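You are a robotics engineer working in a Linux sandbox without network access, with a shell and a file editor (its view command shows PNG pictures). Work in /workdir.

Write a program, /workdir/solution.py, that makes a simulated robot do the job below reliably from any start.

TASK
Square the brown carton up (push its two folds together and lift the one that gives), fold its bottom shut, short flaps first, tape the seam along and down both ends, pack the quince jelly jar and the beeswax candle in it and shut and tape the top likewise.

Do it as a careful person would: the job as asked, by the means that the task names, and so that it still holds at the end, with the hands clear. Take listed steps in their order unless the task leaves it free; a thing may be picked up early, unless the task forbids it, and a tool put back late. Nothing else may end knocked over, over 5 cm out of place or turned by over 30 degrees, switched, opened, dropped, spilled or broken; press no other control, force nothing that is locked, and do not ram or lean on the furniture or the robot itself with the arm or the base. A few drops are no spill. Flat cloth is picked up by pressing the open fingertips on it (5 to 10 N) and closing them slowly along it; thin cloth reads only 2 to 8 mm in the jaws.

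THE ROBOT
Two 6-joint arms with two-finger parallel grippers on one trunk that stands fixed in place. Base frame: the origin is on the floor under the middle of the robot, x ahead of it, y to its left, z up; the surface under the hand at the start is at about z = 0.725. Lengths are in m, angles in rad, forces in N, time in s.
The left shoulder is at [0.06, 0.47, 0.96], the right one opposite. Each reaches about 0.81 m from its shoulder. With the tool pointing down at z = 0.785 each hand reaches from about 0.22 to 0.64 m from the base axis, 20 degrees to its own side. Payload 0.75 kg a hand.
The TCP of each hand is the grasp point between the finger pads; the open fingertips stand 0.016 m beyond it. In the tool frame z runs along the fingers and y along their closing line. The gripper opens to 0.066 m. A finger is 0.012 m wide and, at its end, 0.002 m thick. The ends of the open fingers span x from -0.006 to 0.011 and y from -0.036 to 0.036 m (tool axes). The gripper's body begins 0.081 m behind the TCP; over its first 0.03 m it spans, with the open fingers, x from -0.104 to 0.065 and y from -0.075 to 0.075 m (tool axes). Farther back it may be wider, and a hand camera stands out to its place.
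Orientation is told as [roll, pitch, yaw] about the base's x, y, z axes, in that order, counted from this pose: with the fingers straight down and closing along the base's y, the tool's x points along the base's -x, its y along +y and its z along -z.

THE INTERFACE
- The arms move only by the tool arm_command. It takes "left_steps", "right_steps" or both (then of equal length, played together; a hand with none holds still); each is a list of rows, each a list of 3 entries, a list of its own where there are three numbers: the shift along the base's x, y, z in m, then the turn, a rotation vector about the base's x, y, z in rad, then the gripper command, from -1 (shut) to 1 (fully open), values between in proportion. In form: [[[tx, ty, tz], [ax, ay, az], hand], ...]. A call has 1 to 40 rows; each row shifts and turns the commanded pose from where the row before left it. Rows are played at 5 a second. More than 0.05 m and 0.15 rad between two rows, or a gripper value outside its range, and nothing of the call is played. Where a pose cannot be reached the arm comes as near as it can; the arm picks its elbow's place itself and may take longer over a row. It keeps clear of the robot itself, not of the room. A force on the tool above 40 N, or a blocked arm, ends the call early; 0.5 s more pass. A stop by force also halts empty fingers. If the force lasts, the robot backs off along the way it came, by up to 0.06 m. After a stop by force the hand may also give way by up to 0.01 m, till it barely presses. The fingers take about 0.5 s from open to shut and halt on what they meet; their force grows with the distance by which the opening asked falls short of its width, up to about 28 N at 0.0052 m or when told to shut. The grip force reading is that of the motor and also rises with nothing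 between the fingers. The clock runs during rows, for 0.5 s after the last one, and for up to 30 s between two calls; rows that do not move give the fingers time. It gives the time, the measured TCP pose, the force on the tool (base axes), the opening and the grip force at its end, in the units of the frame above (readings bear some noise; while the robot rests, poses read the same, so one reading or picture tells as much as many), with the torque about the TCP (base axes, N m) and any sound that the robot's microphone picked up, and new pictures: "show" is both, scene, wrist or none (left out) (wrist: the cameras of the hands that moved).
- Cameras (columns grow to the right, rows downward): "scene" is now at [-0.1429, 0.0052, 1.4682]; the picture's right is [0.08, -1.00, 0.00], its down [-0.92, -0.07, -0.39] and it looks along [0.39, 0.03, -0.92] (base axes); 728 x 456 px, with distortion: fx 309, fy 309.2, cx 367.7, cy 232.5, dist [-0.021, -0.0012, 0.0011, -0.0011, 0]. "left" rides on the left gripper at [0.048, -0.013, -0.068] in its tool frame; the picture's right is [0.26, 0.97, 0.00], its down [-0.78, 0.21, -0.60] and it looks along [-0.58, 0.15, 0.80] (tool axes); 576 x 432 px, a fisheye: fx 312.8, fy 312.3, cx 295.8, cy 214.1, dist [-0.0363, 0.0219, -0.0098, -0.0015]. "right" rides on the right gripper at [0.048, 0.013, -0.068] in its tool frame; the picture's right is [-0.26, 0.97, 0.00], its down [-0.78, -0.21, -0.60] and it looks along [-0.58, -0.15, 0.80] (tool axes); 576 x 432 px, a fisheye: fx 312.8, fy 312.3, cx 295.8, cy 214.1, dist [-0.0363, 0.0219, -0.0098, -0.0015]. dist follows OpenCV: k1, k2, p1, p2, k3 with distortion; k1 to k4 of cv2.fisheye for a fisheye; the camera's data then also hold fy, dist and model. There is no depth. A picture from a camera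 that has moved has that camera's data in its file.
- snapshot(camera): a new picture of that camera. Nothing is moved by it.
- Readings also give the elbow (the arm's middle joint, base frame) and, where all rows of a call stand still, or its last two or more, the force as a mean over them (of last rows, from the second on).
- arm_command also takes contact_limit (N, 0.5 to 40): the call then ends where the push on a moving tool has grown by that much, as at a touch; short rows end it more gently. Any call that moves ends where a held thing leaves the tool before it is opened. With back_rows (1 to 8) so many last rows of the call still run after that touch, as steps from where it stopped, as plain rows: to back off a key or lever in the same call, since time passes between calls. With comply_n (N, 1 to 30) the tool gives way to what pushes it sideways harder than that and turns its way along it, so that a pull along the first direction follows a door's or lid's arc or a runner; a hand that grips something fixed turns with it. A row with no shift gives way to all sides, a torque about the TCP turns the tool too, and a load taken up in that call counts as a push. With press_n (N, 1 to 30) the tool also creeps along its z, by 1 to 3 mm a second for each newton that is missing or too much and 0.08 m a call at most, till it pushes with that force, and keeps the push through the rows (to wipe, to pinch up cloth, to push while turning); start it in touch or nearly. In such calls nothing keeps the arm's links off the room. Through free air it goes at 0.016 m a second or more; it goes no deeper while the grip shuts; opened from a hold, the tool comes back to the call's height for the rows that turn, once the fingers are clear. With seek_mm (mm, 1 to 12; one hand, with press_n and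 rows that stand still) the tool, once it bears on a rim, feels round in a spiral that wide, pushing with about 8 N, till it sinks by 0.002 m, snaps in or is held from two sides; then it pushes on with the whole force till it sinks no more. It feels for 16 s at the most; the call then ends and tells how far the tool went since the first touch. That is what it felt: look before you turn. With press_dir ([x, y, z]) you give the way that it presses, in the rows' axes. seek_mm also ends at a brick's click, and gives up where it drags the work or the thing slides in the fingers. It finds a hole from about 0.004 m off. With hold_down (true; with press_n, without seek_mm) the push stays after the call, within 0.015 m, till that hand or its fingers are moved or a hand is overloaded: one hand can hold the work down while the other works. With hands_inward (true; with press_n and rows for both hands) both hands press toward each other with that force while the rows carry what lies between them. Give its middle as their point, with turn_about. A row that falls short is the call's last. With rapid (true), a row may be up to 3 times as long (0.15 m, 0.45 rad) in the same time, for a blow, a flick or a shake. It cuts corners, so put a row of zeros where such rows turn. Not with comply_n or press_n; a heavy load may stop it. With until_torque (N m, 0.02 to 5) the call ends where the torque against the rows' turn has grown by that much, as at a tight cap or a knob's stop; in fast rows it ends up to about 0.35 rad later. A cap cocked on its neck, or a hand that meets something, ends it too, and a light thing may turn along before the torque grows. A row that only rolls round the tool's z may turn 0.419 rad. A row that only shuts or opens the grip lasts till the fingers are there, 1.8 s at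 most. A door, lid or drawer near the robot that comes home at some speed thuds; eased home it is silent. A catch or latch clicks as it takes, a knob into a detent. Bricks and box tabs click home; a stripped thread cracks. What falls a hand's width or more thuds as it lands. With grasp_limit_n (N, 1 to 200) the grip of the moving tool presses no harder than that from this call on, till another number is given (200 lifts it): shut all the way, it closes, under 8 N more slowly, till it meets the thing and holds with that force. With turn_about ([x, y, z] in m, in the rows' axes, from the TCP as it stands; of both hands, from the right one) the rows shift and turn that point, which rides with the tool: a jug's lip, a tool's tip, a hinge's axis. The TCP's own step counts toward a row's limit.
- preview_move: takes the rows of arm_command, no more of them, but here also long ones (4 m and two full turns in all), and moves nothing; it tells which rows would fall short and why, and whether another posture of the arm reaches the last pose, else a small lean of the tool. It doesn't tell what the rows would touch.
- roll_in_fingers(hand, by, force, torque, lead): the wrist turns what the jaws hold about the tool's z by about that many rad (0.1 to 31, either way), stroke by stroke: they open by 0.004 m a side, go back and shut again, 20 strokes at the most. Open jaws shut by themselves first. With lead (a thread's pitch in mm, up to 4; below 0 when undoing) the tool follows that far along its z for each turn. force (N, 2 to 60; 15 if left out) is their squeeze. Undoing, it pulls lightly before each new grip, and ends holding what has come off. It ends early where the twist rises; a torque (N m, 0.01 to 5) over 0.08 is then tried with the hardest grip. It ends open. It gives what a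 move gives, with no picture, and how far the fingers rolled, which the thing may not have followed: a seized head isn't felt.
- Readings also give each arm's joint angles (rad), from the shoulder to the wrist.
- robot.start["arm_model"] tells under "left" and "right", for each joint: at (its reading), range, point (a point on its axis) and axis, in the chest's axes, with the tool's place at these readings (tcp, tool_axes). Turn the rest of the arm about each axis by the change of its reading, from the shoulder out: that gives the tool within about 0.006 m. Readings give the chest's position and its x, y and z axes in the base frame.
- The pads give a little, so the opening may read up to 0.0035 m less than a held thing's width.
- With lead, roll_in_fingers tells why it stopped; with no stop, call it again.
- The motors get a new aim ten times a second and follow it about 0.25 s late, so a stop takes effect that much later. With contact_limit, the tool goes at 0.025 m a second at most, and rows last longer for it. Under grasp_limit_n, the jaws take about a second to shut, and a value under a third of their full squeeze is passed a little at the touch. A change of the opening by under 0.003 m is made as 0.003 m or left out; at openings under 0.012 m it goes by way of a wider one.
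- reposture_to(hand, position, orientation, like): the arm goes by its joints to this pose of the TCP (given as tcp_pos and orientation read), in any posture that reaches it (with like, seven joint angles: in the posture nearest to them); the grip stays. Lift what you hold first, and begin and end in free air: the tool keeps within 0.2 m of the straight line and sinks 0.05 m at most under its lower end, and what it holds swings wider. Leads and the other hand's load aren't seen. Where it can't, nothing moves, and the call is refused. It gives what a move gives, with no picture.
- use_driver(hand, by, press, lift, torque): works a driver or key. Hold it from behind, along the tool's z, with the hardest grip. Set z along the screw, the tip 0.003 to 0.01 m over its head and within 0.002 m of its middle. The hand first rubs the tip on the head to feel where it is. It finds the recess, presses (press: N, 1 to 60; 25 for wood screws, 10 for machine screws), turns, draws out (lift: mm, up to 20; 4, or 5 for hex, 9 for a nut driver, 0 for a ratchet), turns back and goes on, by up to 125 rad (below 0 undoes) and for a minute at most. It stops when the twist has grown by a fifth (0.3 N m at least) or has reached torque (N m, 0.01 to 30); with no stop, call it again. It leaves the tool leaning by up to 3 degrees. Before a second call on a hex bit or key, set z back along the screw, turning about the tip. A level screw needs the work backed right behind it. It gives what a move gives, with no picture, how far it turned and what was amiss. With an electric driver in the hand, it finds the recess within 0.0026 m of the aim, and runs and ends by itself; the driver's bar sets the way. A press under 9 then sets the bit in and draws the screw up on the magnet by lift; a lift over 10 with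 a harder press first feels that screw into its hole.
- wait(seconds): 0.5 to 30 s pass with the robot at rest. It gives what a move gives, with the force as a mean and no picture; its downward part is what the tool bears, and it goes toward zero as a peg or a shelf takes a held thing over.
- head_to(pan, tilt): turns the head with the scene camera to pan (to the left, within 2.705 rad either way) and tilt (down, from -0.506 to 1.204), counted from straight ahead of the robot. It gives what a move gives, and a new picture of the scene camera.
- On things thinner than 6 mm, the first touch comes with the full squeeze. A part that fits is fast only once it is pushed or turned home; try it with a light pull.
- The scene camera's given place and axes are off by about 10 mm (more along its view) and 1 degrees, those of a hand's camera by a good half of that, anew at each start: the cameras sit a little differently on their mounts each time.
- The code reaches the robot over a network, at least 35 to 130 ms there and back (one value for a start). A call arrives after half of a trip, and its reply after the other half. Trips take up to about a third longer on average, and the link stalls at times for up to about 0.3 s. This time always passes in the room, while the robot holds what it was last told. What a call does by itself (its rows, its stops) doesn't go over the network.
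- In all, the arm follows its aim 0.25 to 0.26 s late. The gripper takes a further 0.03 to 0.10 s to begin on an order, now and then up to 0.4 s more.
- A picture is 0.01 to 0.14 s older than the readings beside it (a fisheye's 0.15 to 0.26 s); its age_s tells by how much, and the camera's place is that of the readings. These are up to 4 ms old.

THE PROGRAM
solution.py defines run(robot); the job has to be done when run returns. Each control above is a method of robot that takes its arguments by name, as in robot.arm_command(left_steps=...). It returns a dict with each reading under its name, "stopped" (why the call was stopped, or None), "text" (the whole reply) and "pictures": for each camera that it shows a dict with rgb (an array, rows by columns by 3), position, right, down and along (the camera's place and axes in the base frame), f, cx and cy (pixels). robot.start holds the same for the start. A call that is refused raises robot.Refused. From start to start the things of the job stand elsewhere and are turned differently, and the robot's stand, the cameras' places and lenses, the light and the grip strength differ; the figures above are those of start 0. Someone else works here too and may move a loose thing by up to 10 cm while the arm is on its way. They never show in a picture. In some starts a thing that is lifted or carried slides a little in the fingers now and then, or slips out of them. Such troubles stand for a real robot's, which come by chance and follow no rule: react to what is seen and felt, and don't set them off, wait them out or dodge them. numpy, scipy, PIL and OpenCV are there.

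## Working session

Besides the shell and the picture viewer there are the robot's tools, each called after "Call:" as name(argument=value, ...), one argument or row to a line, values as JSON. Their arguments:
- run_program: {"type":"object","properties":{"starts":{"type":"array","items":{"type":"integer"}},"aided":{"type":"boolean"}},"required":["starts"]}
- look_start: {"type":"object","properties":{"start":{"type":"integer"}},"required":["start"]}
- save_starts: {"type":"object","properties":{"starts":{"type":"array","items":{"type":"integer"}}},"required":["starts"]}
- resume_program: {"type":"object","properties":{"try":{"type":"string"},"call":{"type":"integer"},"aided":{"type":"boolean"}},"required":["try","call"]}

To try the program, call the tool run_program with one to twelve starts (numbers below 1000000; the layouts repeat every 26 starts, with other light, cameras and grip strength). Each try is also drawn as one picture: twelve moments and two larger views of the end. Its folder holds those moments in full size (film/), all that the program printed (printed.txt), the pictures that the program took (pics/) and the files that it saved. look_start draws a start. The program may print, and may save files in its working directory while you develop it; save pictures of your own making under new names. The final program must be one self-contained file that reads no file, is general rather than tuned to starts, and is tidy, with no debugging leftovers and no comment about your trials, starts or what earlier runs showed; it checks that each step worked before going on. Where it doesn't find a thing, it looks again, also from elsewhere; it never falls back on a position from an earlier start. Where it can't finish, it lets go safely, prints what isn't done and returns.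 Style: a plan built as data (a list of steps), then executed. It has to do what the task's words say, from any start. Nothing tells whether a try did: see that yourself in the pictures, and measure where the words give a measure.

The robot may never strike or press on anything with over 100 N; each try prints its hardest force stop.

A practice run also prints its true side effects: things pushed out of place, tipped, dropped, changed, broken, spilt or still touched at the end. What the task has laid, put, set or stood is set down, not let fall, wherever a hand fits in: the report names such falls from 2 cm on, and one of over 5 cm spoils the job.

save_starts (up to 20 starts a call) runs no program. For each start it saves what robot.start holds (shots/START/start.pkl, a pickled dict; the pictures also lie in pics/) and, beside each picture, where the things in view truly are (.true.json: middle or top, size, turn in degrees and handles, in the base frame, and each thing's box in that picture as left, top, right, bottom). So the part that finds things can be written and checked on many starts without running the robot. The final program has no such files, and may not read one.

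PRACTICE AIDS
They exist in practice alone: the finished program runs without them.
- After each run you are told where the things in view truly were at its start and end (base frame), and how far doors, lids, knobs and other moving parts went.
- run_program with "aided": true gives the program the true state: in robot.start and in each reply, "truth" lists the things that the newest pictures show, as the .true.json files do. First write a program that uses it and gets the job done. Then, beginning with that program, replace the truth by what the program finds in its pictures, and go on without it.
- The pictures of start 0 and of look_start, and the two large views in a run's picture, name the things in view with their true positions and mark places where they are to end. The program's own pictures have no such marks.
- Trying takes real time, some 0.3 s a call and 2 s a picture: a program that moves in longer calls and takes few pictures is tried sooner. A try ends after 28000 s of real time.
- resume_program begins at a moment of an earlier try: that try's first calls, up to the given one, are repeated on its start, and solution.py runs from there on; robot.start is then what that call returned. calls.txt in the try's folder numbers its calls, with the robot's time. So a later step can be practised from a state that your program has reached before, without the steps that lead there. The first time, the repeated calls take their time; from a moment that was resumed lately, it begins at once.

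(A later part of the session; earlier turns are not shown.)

View /workdir/v/a.png

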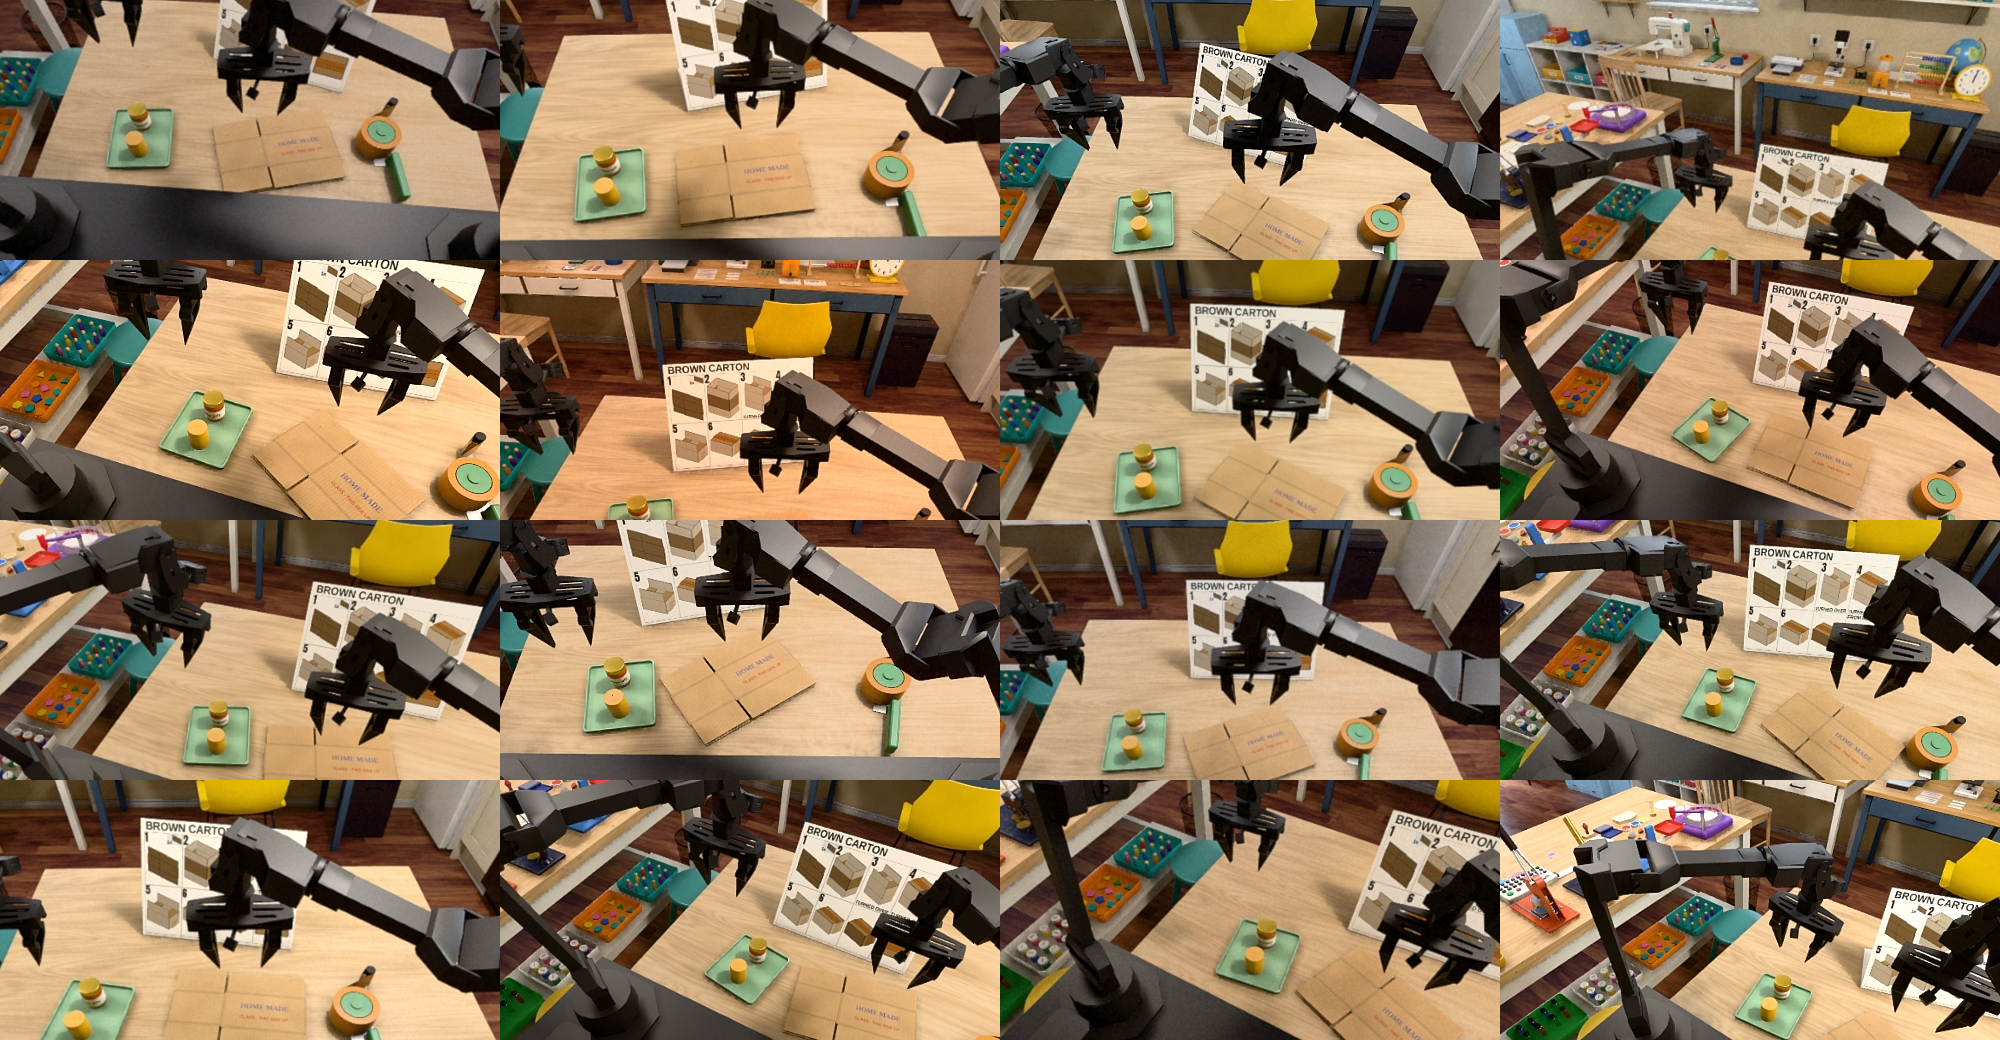

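```bash
mkdir -p /workdir/dev && cd /workdir && cat > dev/base0.py <<'EOF'
import numpy as np, json, time
from scipy.spatial.transform import Rotation as Rot
R0 = np.diag([-1., 1., -1.])
def rpy2R(o): return Rot.from_euler('xyz', o).as_matrix() @ R0
def R2rpy(R): return Rot.from_matrix(R @ R0.T).as_euler('xyz')
def unit(v):
    v = np.asarray(v, float); return v / np.linalg.norm(v)
def frame(z, y):
    z = unit(z); y = np.asarray(y, float); y = unit(y - z * (y @ z)); return np.column_stack([np.cross(y, z), y, z])
def lookat(hand, campos, target, y):
    cp = np.array([0.048, 0.013 if hand == 'right' else -0.013, -0.068])
    al = unit([-0.58, -0.15 if hand == 'right' else 0.15, 0.80])
    A = frame(al, [0, 1, 0]); B = frame(np.array(target) - campos, y)
    R = B @ A.T
    return np.array(campos) - R @ cp, R
class Bot:
    def __init__(s, robot):
        s.r = robot; s.last = robot.start
        s.cmd = {h: s.pose(h) for h in ('left', 'right')}
        s.grip = {h: min(1, s.last[h + '_opening'] / 0.033 - 1) for h in ('left', 'right')}
    def pose(s, h):
        return np.array(s.last[h + '_tcp_pos']), rpy2R(s.last[h + '_orientation'])
    def show(s, tag, h):
        L = s.last; p, R = s.pose(h); cp, cR = s.cmd[h]
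        print(tag, h, 't', L['clock'], 'p', p, 'err', np.round((p - cp) * 1000, 1), np.round(np.degrees(Rot.from_matrix(R @ cR.T).as_rotvec()), 1), 'F', L[h + '_ft_force'], 'op', L[h + '_opening'], L['stopped'])
    def go(s, v=0.04, w=0.13, show=None, **tg):
        kw = {k: tg.pop(k) for k in list(tg) if k not in ('left', 'right')}
        n = 1; d = {}
        for h, t in tg.items():
            p, R = t[0], t[1]
            if len(t) > 2: s.grip[h] = t[2]
            dp = np.array(p) - s.cmd[h][0]; dr = Rot.from_matrix(R @ s.cmd[h][1].T).as_rotvec()
            n = max(n, int(np.ceil(np.linalg.norm(dp) / v)), int(np.ceil(np.linalg.norm(dr) / w)))
            d[h] = dp, dr; s.cmd[h] = np.array(p, float), R
        left = n
        while left:
            m = min(40, left); left -= m
            a = {h + '_steps': [[(dp / n).tolist(), (dr / n).tolist(), s.grip[h]]] * m for h, (dp, dr) in d.items()}
            if show and not left: a['show'] = show
            s.last = s.r.arm_command(**a, **kw)
        for h in tg: s.show('go', h)
        return s.last
EOF
cat > dev/e1.py <<'EOF'
def run(robot):
    b = Bot(robot)
    r = robot.head_to(pan=0.0, tilt=0.95); print(r['text']); print(r.get('truth'))
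    T = {t['name']: t for t in r['truth']}
    g = np.array(T['green tape gun']['centre'])
    r = b.go(right=((0.42, -0.02, 0.95), rpy2R([0, -0.7, 0])), show='wrist'); print(r['text'])
    robot.snapshot(camera='right')
    for cp, tg, y in [(g + [-0.03, 0, 0.24], g, [0, 1, 0]), (g + [0.07, 0, 0.17], g + [0.09, 0, 0], [0, 1, 0]), (g + [0.09, 0.12, 0.13], g + [0.09, 0, 0], [1, 0, 0]), (g + [0.0, 0.13, 0.14], g + [0.0, 0, 0], [1, 0, 0]),(g + [-0.03, 0, 0.24], g, [0, 1, 0]), (g + [0.09, -0.12, 0.13], g + [0.09, 0, 0], [-1, 0, 0]), (g + [-0.02, -0.13, 0.14], g + [-0.02, 0, 0], [-1, 0, 0])]:
        p, R = lookat('right', cp, tg, y)
        print(p, R2rpy(R))
        b.go(right=(p, R))
        b.last = robot.wait(seconds=0.5); b.show('w', 'right')
        r = robot.snapshot(camera='right'); print(r.keys())
    robot.snapshot(camera='scene')
EOF
cat dev/base0.py dev/e1.py > solution.py
```

```text
(no output)
```

Call:
run_program(
  starts=[1],
  aided=true,
)

```text
start 1: the program ran to its end; ended at 28 s after 25 calls; force stops 0; side effects: none; picture: runs/003_start1/film.png
truly, at the start (base frame, m): brown carton middle [0.388, 0.061, 0.727], turned -83.0 degrees; quince jelly jar middle [0.427, 0.333, 0.763], turned -81.0 degrees; brown carton inside top [0.344, 0.055, 0.793], turned -83.0 degrees; beeswax candle middle [0.338, 0.319, 0.76], turned 9.0 degrees; brown carton back bottom flap middle [0.322, -0.079, 0.735], turned to 0.0 degrees (shut 90.0, open 0.0); brown carton back wall middle [0.405, -0.068, 0.735], turned to 178.0 degrees (shut 90.0, open 0.0); brown carton front bottom flap middle [0.305, 0.05, 0.727], turned to 0.0 degrees (shut 90.0, open 0.0); brown carton left bottom flap middle [0.304, 0.085, 0.733], turned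 to 0.0 degrees (shut 90.0, open 0.0); brown carton back top flap middle [0.488, -0.057, 0.735], turned to 0.0 degrees (shut 90.0, open 0.0); brown carton left wall middle [0.384, 0.096, 0.733], turned to 2.0 degrees (shut 90.0, open 0.0); brown carton front top flap middle [0.471, 0.072, 0.727], turned to 0.0 degrees (shut 90.0, open 0.0); brown carton left top flap middle [0.463, 0.106, 0.733], turned to 0.0 degrees (shut 90.0, open 0.0); gift tray middle [0.383, 0.326, 0.732], turned -81.0 degrees; green tape gun middle [0.35, -0.374, 0.754], turned 2.0 degrees; carton leaflet middle [0.774, -0.034, 0.858], turned -77.0 degrees
truly, at the end (base frame, m): brown carton middle [0.388, 0.061, 0.727], turned -83.0 degrees; quince jelly jar middle [0.427, 0.333, 0.763], turned -81.0 degrees; brown carton inside top [0.344, 0.055, 0.793], turned -83.0 degrees; beeswax candle middle [0.338, 0.319, 0.76], turned 9.0 degrees; green tape gun middle [0.35, -0.374, 0.754], turned 2.0 degrees; gift tray middle [0.383, 0.326, 0.732], turned -81.0 degrees; brown carton right bottom flap middle [0.33, -0.113, 0.729], turned to -0.0 degrees (shut 90.0, open 0.0); brown carton right wall middle [0.409, -0.103, 0.729], turned to 2.0 degrees (shut 90.0, open 0.0); brown carton back bottom flap middle [0.322, -0.079, 0.735], turned to 0.0 degrees (shut 90.0, open 0.0); brown carton back wall middle [0.405, -0.068, 0.735], turned to 178.0 degrees (shut 90.0, open 0.0); brown carton right top flap middle [0.489, -0.092, 0.729], turned to -0.0 degrees (shut 90.0, open 0.0); brown carton back top flap middle [0.488, -0.057, 0.735], turned to 0.0 degrees (shut 90.0, open 0.0); brown carton left top flap middle [0.463, 0.106, 0.733], turned to 0.0 degrees (shut 90.0, open 0.0); brown carton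 left wall middle [0.384, 0.096, 0.733], turned to 2.0 degrees (shut 90.0, open 0.0)
truly, parts that move: brown carton back bottom flap turns from 90 (shut) to 0 (open) degrees: 0 at the start, 0 to 0 on the way, 0 at the end; brown carton back wall turns from 90 (shut) to 0 (open) degrees: 178 at the start, 178 to 178 on the way, 178 at the end; brown carton front bottom flap turns from 90 (shut) to 0 (open) degrees: 0 at the start, 0 to 0 on the way, 0 at the end; brown carton left bottom flap turns from 90 (shut) to 0 (open) degrees: 0 at the start, 0 to 0 on the way, 0 at the end; brown carton back top flap turns from 90 (shut) to 0 (open) degrees: 0 at the start, 0 to 0 on the way, 0 at the end; brown carton left wall turns from 90 (shut) to 0 (open) degrees: 2 at the start, 2 to 2 on the way, 2 at the end; brown carton front top flap turns from 90 (shut) to 0 (open) degrees: 0 at the start, 0 to 0 on the way, 0 at the end; brown carton left top flap turns from 90 (shut) to 0 (open) degrees: 0 at the start, 0 to 0 on the way, 0 at the end
966  0.49543927 0.10030177]
go right t 5.7 p [ 0.3304 -0.3718  0.9202] err [1.  2.6 9.9] [ 1.  -1.  -0.7] F [-0.3, 0.1, 0.9] op 0.066 None
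w right t 6.8 p [ 0.33   -0.3719  0.9203] err [ 0.6  2.5 10. ] [ 1.  -0.9 -0.7] F [-0.3, 0.7, 1.0] op 0.066 None
dict_keys(['stopped', 'text', 'taken', 'truth', 'pictures'])
[ 0.42879699 -0.37436169  0.84021765] [0.1709246  0.50264896 0.10069805]
go right t 8.3 p [ 0.4241 -0.3732  0.8473] err [-4.7  1.2  7.1] [ 0.8 -0.  -0.8] F [-2.1, -1.3, -0.3] op 0.066 None
w right t 9.4 p [ 0.4255 -0.373   0.8472] err [-3.3  1.4  7. ] [ 0.8 -0.1 -0.7] F [-2.8, -0.4, 0.1] op 0.066 None
dict_keys(['stopped', 'text', 'taken', 'truth', 'pictures'])
[ 0.43963831 -0.31036246  0.82138896] [ 0.11135111 -0.12303221 -1.48191478]
go right t 12.7 p [ 0.4349 -0.3106  0.8265] err [-4.7 -0.2  5.1] [-0.9 -0.5  0.2] F [-1.7, -0.8, 0.7] op 0.066 None
w right t 13.8 p [ 0.4352 -0.3107  0.8269] err [-4.4 -0.3  5.5] [-1.  -0.5  0.2] F [-2.1, -0.1, 1.5] op 0.066 None
dict_keys(['stopped', 'text', 'taken', 'truth', 'pictures'])
[ 0.34963831 -0.30054745  0.83155599] [ 0.1110864  -0.1259791  -1.48188191]
go right t 15.1 p [ 0.3473 -0.3021  0.834 ] err [-2.3 -1.6  2.4] [-1.4 -0.2  0. ] F [2.3, 2.6, -1.1] op 0.066 None
w right t 16.1 p [ 0.3461 -0.3026  0.8338] err [-3.5 -2.1  2.2] [-1.4 -0.2 -0.1] F [1.6, 1.1, -1.4] op 0.066 None
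dict_keys(['stopped', 'text', 'taken', 'truth', 'pictures'])
[ 0.32940387 -0.37436169  0.91028359] [0.1700966  0.49543927 0.10030177]
go right t 19.4 p [ 0.3259 -0.3734  0.9186] err [-3.5  1.   8.3] [ 0.9 -0.2 -0.6] F [-1.7, -1.0, 1.2] op 0.066 None
w right t 20.5 p [ 0.3258 -0.3736  0.919 ] err [-3.6  0.8  8.7] [ 0.9  0.  -0.5] F [-1.5, -0.8, -0.1] op 0.066 None
dict_keys(['stopped', 'text', 'taken', 'truth', 'pictures'])
[ 0.44036169 -0.43763754  0.82138896] [ 0.11135111 -0.12303221  1.65967787]
go right t 23.8 p [ 0.4337 -0.437   0.8304] err [-6.7  0.6  9. ] [0.4 2.1 0.2] F [-1.4, -0.3, -0.5] op 0.066 None
w right t 24.9 p [ 0.434  -0.4372  0.8304] err [-6.4  0.4  9. ] [0.4 2.1 0.3] F [-1.3, -0.8, 0.5] op 0.066 None
dict_keys(['stopped', 'text', 'taken', 'truth', 'pictures'])
[ 0.33036169 -0.44745255  0.83155599] [ 0.1110864  -0.1259791   1.65971075]
go right t 26.3 p [ 0.3269 -0.4468  0.8385] err [-3.5  0.7  6.9] [0.5 2.4 0.2] F [1.7, 1.2, -1.2] op 0.066 None
w right t 27.4 p [ 0.3266 -0.4467  0.8387] err [-3.8  0.8  7.1] [0.8 2.5 0.3] F [2.1, 0.7, -1.1] op 0.066 None
dict_keys(['stopped', 'text', 'taken', 'truth', 'pictures'])
```

```bash
cd /workdir; ls runs/003_start1 runs/003_start1/pics; head -c 2500 runs/003_start1/printed.txt; echo; cat runs/003_start1/calls.txt | head -8 | cut -c1-300
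cat > dev/mont.py <<'EOF'
import sys
from PIL import Image, ImageDraw
def mont(files, cols=3, scale=1.0, out='/workdir/v/a.png', crop=None, rot=False):
    ims=[Image.open(f).convert('RGB') for f in files]
    if rot: ims=[i.rotate(180) if 'scene' not in f else i for i,f in zip(ims,files)]
    if crop: ims=[i.crop(crop) for i in ims]
    ims=[i.resize((int(i.width*scale),int(i.height*scale)),Image.LANCZOS) for i in ims]
    w=max(i.width for i in ims); h=max(i.height for i in ims)
    W=Image.new('RGB',(w*min(cols,len(ims)),h*((len(ims)+cols-1)//cols)))
    for k,(i,f) in enumerate(zip(ims,files)):
        ImageDraw.Draw(i).text((3,3),f.split('/')[-1],fill=(0,255,255))
        W.paste(i,((k%cols)*w,(k//cols)*h))
    W.save(out)
if __name__=='__main__':
    import argparse
    a=argparse.ArgumentParser(); a.add_argument('files',nargs='+'); a.add_argument('-c',type=int,default=3); a.add_argument('-s',type=float,default=1); a.add_argument('-o',default='/workdir/v/a.png'); a.add_argument('-k'); a.add_argument('-r',action='store_true')
    a=a.parse_args(); mont(a.files,a.c,a.s,a.o,tuple(map(int,a.k.split(','))) if a.k else None,a.r)
EOF
python3 dev/mont.py runs/003_start1/pics/*right.png -r
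```

```text
runs/003_start1:
calls.txt
film
film.png
pics
printed.txt
solution.py

runs/003_start1/pics:
000_left.json
000_left.png
000_right.json
000_right.png
000_scene.json
000_scene.png
001_scene.json
001_scene.png
002_right.json
002_right.png
003_right.json
003_right.png
007_right.json
007_right.png
010_right.json
010_right.png
014_right.json
014_right.png
017_right.json
017_right.png
021_right.json
021_right.png
025_right.json
025_right.png
028_right.json
028_right.png
029_scene.json
029_scene.png
clock: 1.2
left_tcp_pos: [0.3892, 0.4295, 1.0321]
left_orientation: [0.003, 0.016, 0.0]
left_ft_force: [2.0, -0.1, 0.2]
left_ft_torque: [-0.05, 0.06, 0.0]
left_opening: 0.066
left_grasp_force: 0.0
left_joint angles: [0.124, -0.077, 0.0, 1.754, -0.002, 1.48, 0.122]
left_elbow: [0.096, 0.466, 1.264]
right_tcp_pos: [0.3517, -0.0254, 0.9733]
right_orientation: [-0.018, 0.007, 0.004]
right_ft_force: [0.4, 1.2, 0.3]
right_ft_torque: [0.0, -0.01, -0.01]
right_opening: 0.066
right_grasp_force: 0.1
right_joint angles: [0.991, 0.684, 0.0, 0.826, -0.003, 1.649, 0.986]
right_elbow: [0.1889, -0.2729, 1.1549]
chest position: [-0.0, -0.0, 0.9598]
chest axes: [[1.0, 0.0, 0.0], [0.0, 1.0, 0.0], [0.0, 0.0, 1.0]]
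head pan, tilt: [0.002, 0.948]
[{'name': 'brown carton', 'centre': [0.388, 0.061, 0.727], 'size': [0.2, 0.101, 0.004], 'yaw': -83.0, 'tilt': 0, 'foot_top_z': [0.725, 0.728]}, {'name': 'quince jelly jar', 'centre': [0.427, 0.333, 0.763], 'size': [0.05, 0.05, 0.066], 'yaw': -81.0, 'tilt': 0, 'foot_top_z': [0.73, 0.796]}, {'name': 'brown carton inside', 'top': [0.344, 0.055, 0.793], 'size': [0.188, 0.118], 'yaw': -83.0}, {'name': 'beeswax candle', 'centre': [0.338, 0.319, 0.76], 'size': [0.046, 0.046, 0.061], 'yaw': 9.0, 'tilt': 0, 'foot_top_z': [0.73, 0.791]}, {'name': 'brown carton back bottom flap', 'centre': [0.322, -0.079, 0.735], 'handles': [[0.301, -0.114, 0.735]], 'moves': 'turns', 'axis': [0.13, -0.99, 0.0], 'pivot': [0.355, -0.074, 0.735], 'now': 0.0, 'shut_open': [90.0, 0.0]}, {'name': 'brown carton back wall', 'centre': [0.405, -0.068, 0.735], 'moves': 'turns', 'axis': [-0.99, -0.13, 0.0], 'pivot': [0.418, -0.167, 0.733], 'now': 178.0, 'shut_open': [90.0, 0.0]}, {'name': 'brown carton front bottom flap', 'centre': [0.305, 0.05, 0.727], 'handles': [[0.276, 0.079, 0.727]], 'moves': 'turns', 'axis': [-0.13, 0.99, 0.0], 'pivot': [0.338, 0.054, 0.727], 'now': 0.0, 'shut_open': [90.0, 0.0]}, {'name': 'brown carton left bottom flap', 'centre': [0.304, 0.085, 0.733], 'handles': [[0.282, 0.062, 0.734]], 'moves': 'turns', 'axis': [0.13, -0.99, 0.03], 'pivot': [0.337, 0.09, 0.733], 'now': 0.0, 'shut_open': [90.0, 0.0]}, {'name': 'brown carton back top flap', 'centre': [0.488, -0.057, 0.735], 'handles': [[0.513, -0.054, 0.735]], 'moves': 'turns', 'axis': [-0.13, 0.99, 0.0], 'pivot': [0.455, -0.061, 0.735], 'now': 0.0, 'shut_open': [90.0, 0.0]}, {'name': 'brown carton left wall', 'centre': [0.384, 0.096, 0.733], 'moves': 'turns', 'axis': [-0.99, -0.13, 0.0], 'pivot': [0
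1 1.2 s head_to
2 3.0 s arm_command
3 3.1 s snapshot
4 5.7 s arm_command
5 6.8 s wait
6 6.9 s snapshot
7 8.3 s arm_command
8 9.4 s wait
```

View /workdir/v/a.png

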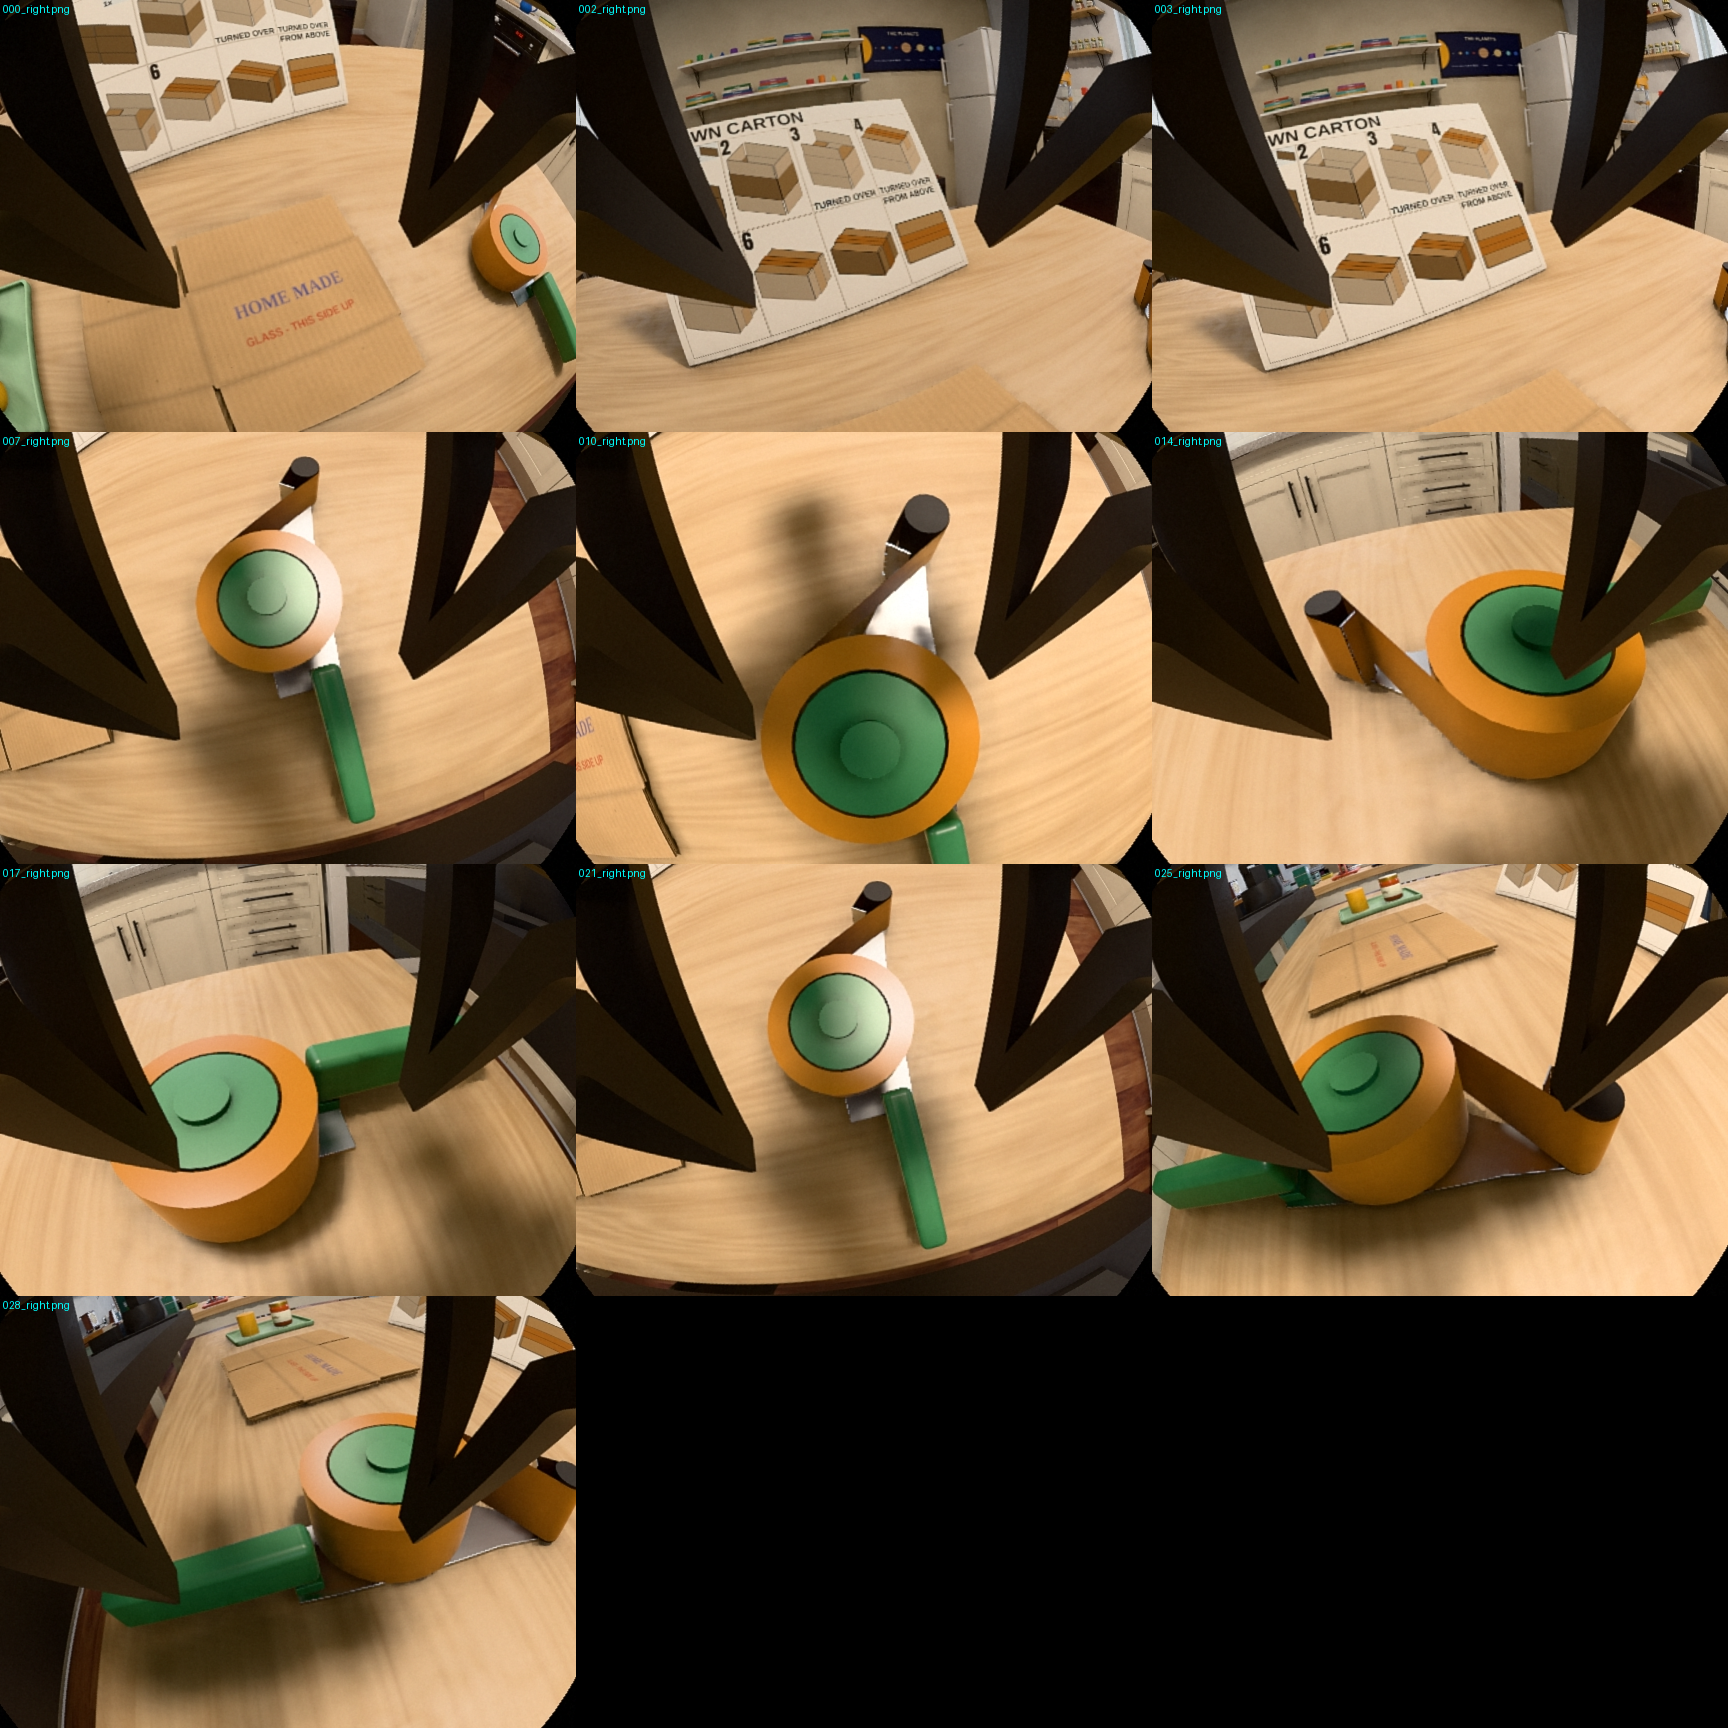

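```bash
cd /workdir; python3 -c "
from PIL import Image
d='runs/003_start1/pics/'
W=Image.new('RGB',(1500,1000))
def c(f,b,s): 
    i=Image.open(d+f).rotate(180).crop(b); return i.resize(s,Image.LANCZOS)
W.paste(c('010_right.png',(270,45,395,170),(500,500)),(0,0))
W.paste(c('014_right.png',(140,145,265,270),(500,500)),(500,0))
W.paste(c('025_right.png',(355,190,480,315),(500,500)),(1000,0))
W.paste(c('003_right.png',(90,110,410,370),(615,500)),(0,500))
W.paste(Image.open(d+'001_scene.png').crop((200,60,600,290)).resize((870,500),Image.LANCZOS),(620,500))
W.save('v/a.png')"
```

```text
(no output)
```

View /workdir/v/a.png

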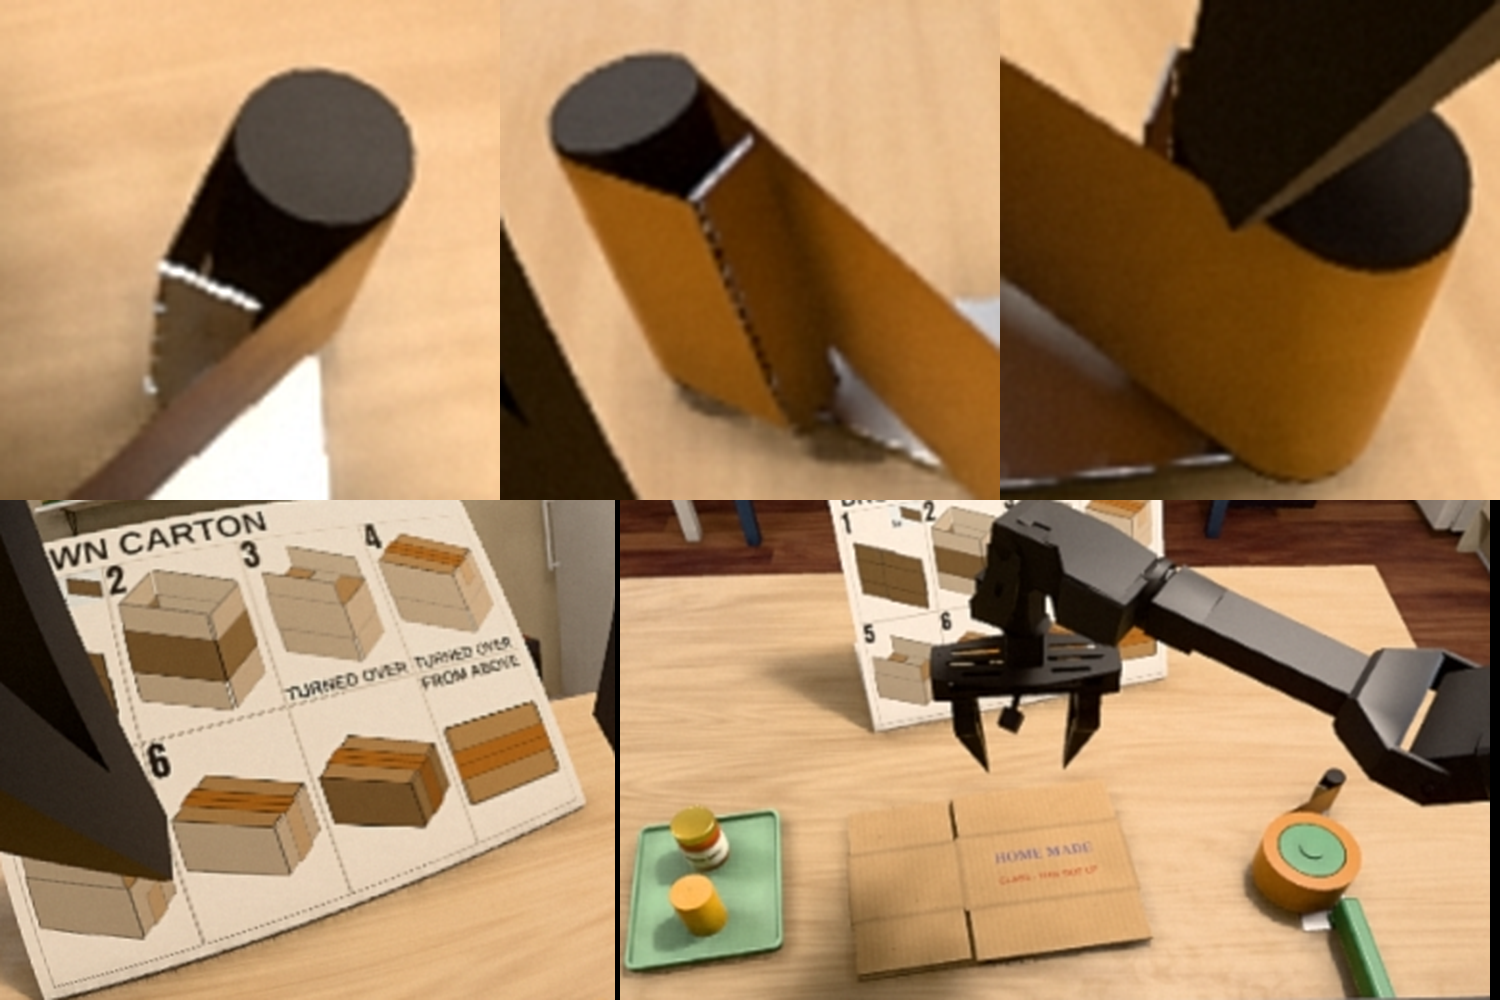

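View /workdir/runs/003_start1/film.png

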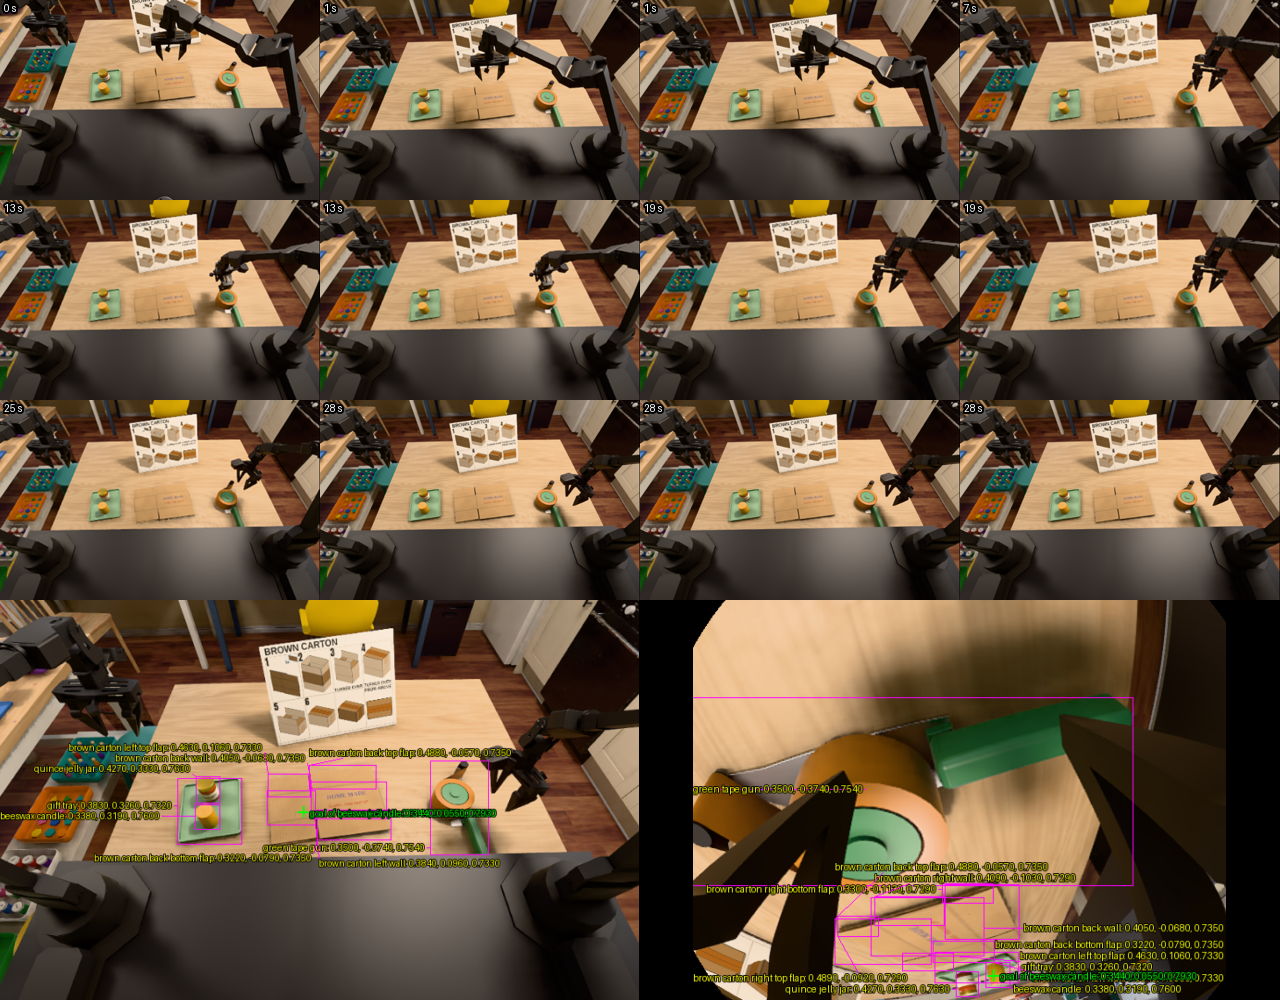

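```bash
cd /workdir; python3 -c "import mujoco" 2>&1; python3 -c "import matplotlib" 2>&1; pip list 2>/dev/null | head -20
cat > dev/kin.py <<'EOF'
import numpy as np
from scipy.spatial.transform import Rotation as Rot
R0 = np.diag([-1., 1., -1.])
X, Y, Z = np.eye(3)
rad = np.radians
def rpy2R(o): return Rot.from_euler('xyz', o).as_matrix() @ R0
def R2rpy(R): return Rot.from_matrix(R @ R0.T).as_euler('xyz')
def rot(v): return Rot.from_rotvec(v).as_matrix()
def rvec(R): return Rot.from_matrix(R).as_rotvec()
def unit(v):
    v = np.asarray(v, float); return v / np.linalg.norm(v)
def frame(z, y):
    z = unit(z); y = np.asarray(y, float); y = unit(y - z * (y @ z)); return np.column_stack([np.cross(y, z), y, z])
SH = {'left': np.array([0.06, 0.47, 0.96]), 'right': np.array([0.06, -0.47, 0.96])}
LIM = np.array([[-3.054, 3.054], [-1.815, 1.2217], [0.035, 3.1067], [-3.054, 3.054], [-1.8326, 2.199], [-3.054, 3.054]])
def Ry(a): c, s = np.cos(a), np.sin(a); return np.array([[c, 0, s], [0, 1, 0], [-s, 0, c]])
def Rz(a): c, s = np.cos(a), np.sin(a); return np.array([[c, -s, 0], [s, c, 0], [0, 0, 1]])
def Rx(a): c, s = np.cos(a), np.sin(a); return np.array([[1, 0, 0], [0, c, -s], [0, s, c]])
def fk(h, q, full=False):
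    g = 1 if h == 'right' else -1
    A = Rz(g * q[0]); B = A @ Ry(q[1]); el = SH[h] + B @ [0.06, 0, 0.3]
    C = B @ Ry(q[2]); D = C @ Rz(g * q[3]); wr = el + C @ [0, 0, 0.3]
    E = D @ Ry(q[4]); F = E @ Rz(g * q[5]); p = wr + F @ [0, 0, 0.2]
    if full: return p, F, [SH[h], SH[h], el, el, wr, wr], [g * Z, A[:, 1], A[:, 1], g * C[:, 2], D[:, 1], g * E[:, 2]]
    return p, F
def ik(h, p, R):
    g = 1 if h == 'right' else -1
    w = np.asarray(p) - 0.2 * R[:, 2] - SH[h]
    a = np.arctan2(w[1], w[0]); r = np.hypot(w[0], w[1]); d = np.linalg.norm(w); l1 = np.hypot(.06, .3); off = np.arctan2(.06, .3)
    c = (d * d - l1 * l1 - .09) / (2 * l1 * .3)
    if abs(c) > 1: return []
    e = np.arccos(c); q2 = np.arctan2(r, w[2]) - np.arctan2(.3 * np.sin(e), l1 + .3 * np.cos(e)) - off; q3 = e + off
    M = (Rz(a) @ Ry(q2 + q3)).T @ R
    out = []
    for s in (1, -1):
        q5 = s * np.arccos(np.clip(M[2, 2], -1, 1)); q4 = np.arctan2(s * M[1, 2], s * M[0, 2]); q6 = np.arctan2(s * M[2, 1], -s * M[2, 0])
        out.append(np.array([g * a, q2, q3, g * q4, q5, g * q6]))
    return out
def margin(q): return np.min(np.minimum(q - LIM[:, 0], LIM[:, 1] - q))
def joints(L, h): return np.delete(np.array(L[h + '_joint angles']), 2)
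EOF
python3 -c "
import sys; sys.path.insert(0,'dev')
from kin import *
import pickle
for s in range(4):
  d=pickle.load(open(f'shots/{s}/start.pkl','rb'))
  for h in ('left','right'):
    q=joints(d,h); p,R=fk(h,q); print(np.round(p-d[h+'_tcp_pos'],4), np.round(R2rpy(R)-d[h+'_orientation'],3), np.round(ik(h,p,R)[0]-q,4), d[h+'_tcp_pos'], d['chest position'])
"
```

```text
Traceback (most recent call last):
  File "<string>", line 1, in <module>
    import matplotlib
ModuleNotFoundError: No module named 'matplotlib'
[ 0.0003 -0.0004 -0.0002] [ 0.    -0.001 -0.001] [ 0. -0.  0. -0. -0.  0.] [0.3882, 0.2875, 1.0373] [-0.0001, -0.0, 0.9598]
[-0.0001  0.0001 -0.0012] [-0.001  0.003  0.   ] [ 0. -0.  0.  0. -0.  0.] [0.288, -0.0043, 0.9876] [-0.0001, -0.0, 0.9598]
[ 0.0003 -0.0002 -0.0002] [ 0.001 -0.001 -0.002] [ 0. -0. -0.  0.  0.  0.] [0.3892, 0.4295, 1.0321] [-0.0, -0.0, 0.9598]
[ 0.0003  0.0002 -0.0004] [0.001 0.001 0.001] [ 0.  0.  0. -0. -0.  0.] [0.3512, -0.0251, 0.9733] [-0.0, -0.0, 0.9598]
[ 0.0003  0.0002 -0.0003] [-0.     0.002  0.001] [ 0.  0.  0.  0. -0.  0.] [0.4031, 0.3425, 1.0113] [0.0, -0.0, 0.96]
[-0.0003  0.0008 -0.0009] [0.001 0.001 0.002] [ 0. -0.  0.  0. -0.  0.] [0.287, -0.0268, 1.0512] [0.0, -0.0, 0.96]
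[ 0.0006 -0.0003 -0.0005] [-0.    -0.    -0.001] [ 0.  0.  0.  0.  0. -0.] [0.4523, 0.3496, 0.9622] [-0.0001, 0.0002, 0.9599]
[-0.0003  0.0005 -0.0012] [-0.     0.002  0.001] [ 0. -0.  0.  0.  0.  0.] [0.2867, -0.027, 1.018] [-0.0001, 0.0002, 0.9599]
```

```bash
cd /workdir; cat > dev/cam.py <<'EOF'
import numpy as np, cv2, json
from kin import *
from PIL import Image
class Cam:
    def __init__(s, d, rgb=None):
        s.rgb = d.get('rgb') if rgb is None else rgb
        s.p = np.array(d['position'], float)
        R = np.column_stack([d['right'], d['down'], d['along']]); u, _, v = np.linalg.svd(R); s.R = u @ v
        s.f = np.array([d['f'], d['fy']]); s.c = np.array([d['cx'], d['cy']]); s.k = np.array(d['dist'], float); s.fish = d['model'] == 'fisheye'
    def moved(s, dp, dr):
        import copy; c = copy.copy(s); c.p = s.p + dp; c.R = rot(dr) @ s.R; return c
    def project(s, P):
        q = (np.asarray(P, float) - s.p) @ s.R; k = s.k
        if s.fish:
            r = np.hypot(q[..., 0], q[..., 1]) + 1e-12; t = np.arctan2(r, q[..., 2]); t2 = t * t
            xy = q[..., :2] * (t * (1 + t2 * (k[0] + t2 * (k[1] + t2 * (k[2] + t2 * k[3])))) / r)[..., None]
        else:
            x, y = q[..., 0] / q[..., 2], q[..., 1] / q[..., 2]; r2 = x * x + y * y; g = 1 + r2 * (k[0] + r2 * (k[1] + r2 * k[4]))
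            xy = np.stack([x * g + 2 * k[2] * x * y + k[3] * (r2 + 2 * x * x), y * g + k[2] * (r2 + 2 * y * y) + 2 * k[3] * x * y], -1)
        return xy * s.f + s.c
    def rays(s, uv):
        uv = np.asarray(uv, float); K = np.array([[s.f[0], 0, s.c[0]], [0, s.f[1], s.c[1]], [0, 0, 1]])
        xy = (cv2.fisheye.undistortPoints(uv.reshape(-1, 1, 2), K, s.k) if s.fish else cv2.undistortPoints(uv.reshape(-1, 1, 2), K, s.k)).reshape(uv.shape)
        d = np.concatenate([xy, np.ones(xy.shape[:-1] + (1,))], -1) @ s.R.T
        return d / np.linalg.norm(d, axis=-1, keepdims=True)
    def on_plane(s, uv, z):
        d = s.rays(uv); return s.p + d * ((z - s.p[2]) / d[..., 2])[..., None]
def load(png):
    return Cam(json.load(open(png[:-4] + '.json')), np.array(Image.open(png).convert('RGB')))
def draw(cam, segs, scale=2, img=None, col=(0, 0, 255)):
    if img is None: img = cv2.resize(cam.rgb, None, fx=scale, fy=scale, interpolation=cv2.INTER_CUBIC)
    for a, b in segs:
        P = np.linspace(a, b, 12)
        if (((P - cam.p) @ cam.R)[:, 2] < 0.005).any(): continue
        uv = (cam.project(P) + .5) * scale - .5
        cv2.polylines(img, [np.round(uv * 8).astype(np.int32)], False, col, 1, cv2.LINE_AA, 3)
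    return img
EOF
cat > dev/t1.py <<'EOF'
from cam import *
ims=[]
for s in (0,1,4,9):
    T={t['name']:t for c in ('scene','right') for t in json.load(open(f'/workdir/shots/{s}/pics/000_{c}.true.json'))['things']}
    c=np.array(T['brown carton']['centre']); A=Rz(rad(T['brown carton']['yaw']))
    P=lambda x,y: np.r_[(c+A@[x,y,0])[:2],0.737]
    segs=[(P(x,-.1165),P(x,.1165)) for x in (-.1,.03,.23)]+[(P(-.1,y),P(.23,y)) for y in (-.1165,-.0505,.0505,.1165)]
    for n in ('right','scene'):
        cam=load(f'/workdir/shots/{s}/pics/000_{n}.png'); im=draw(cam,segs,1 if n=='right' else 2)
        if n=='scene':
            u=(cam.project(P(.06,0))*2).astype(int); im=im[u[1]-144:u[1]+144,u[0]-192:u[0]+192]
        ims.append(cv2.resize(im,(480,360)))
Image.fromarray(np.vstack([np.hstack(ims[0::2]),np.hstack(ims[1::2])])).save('/workdir/v/a.png')
EOF
cd dev; python3 t1.py
```

```text
(no output)
```

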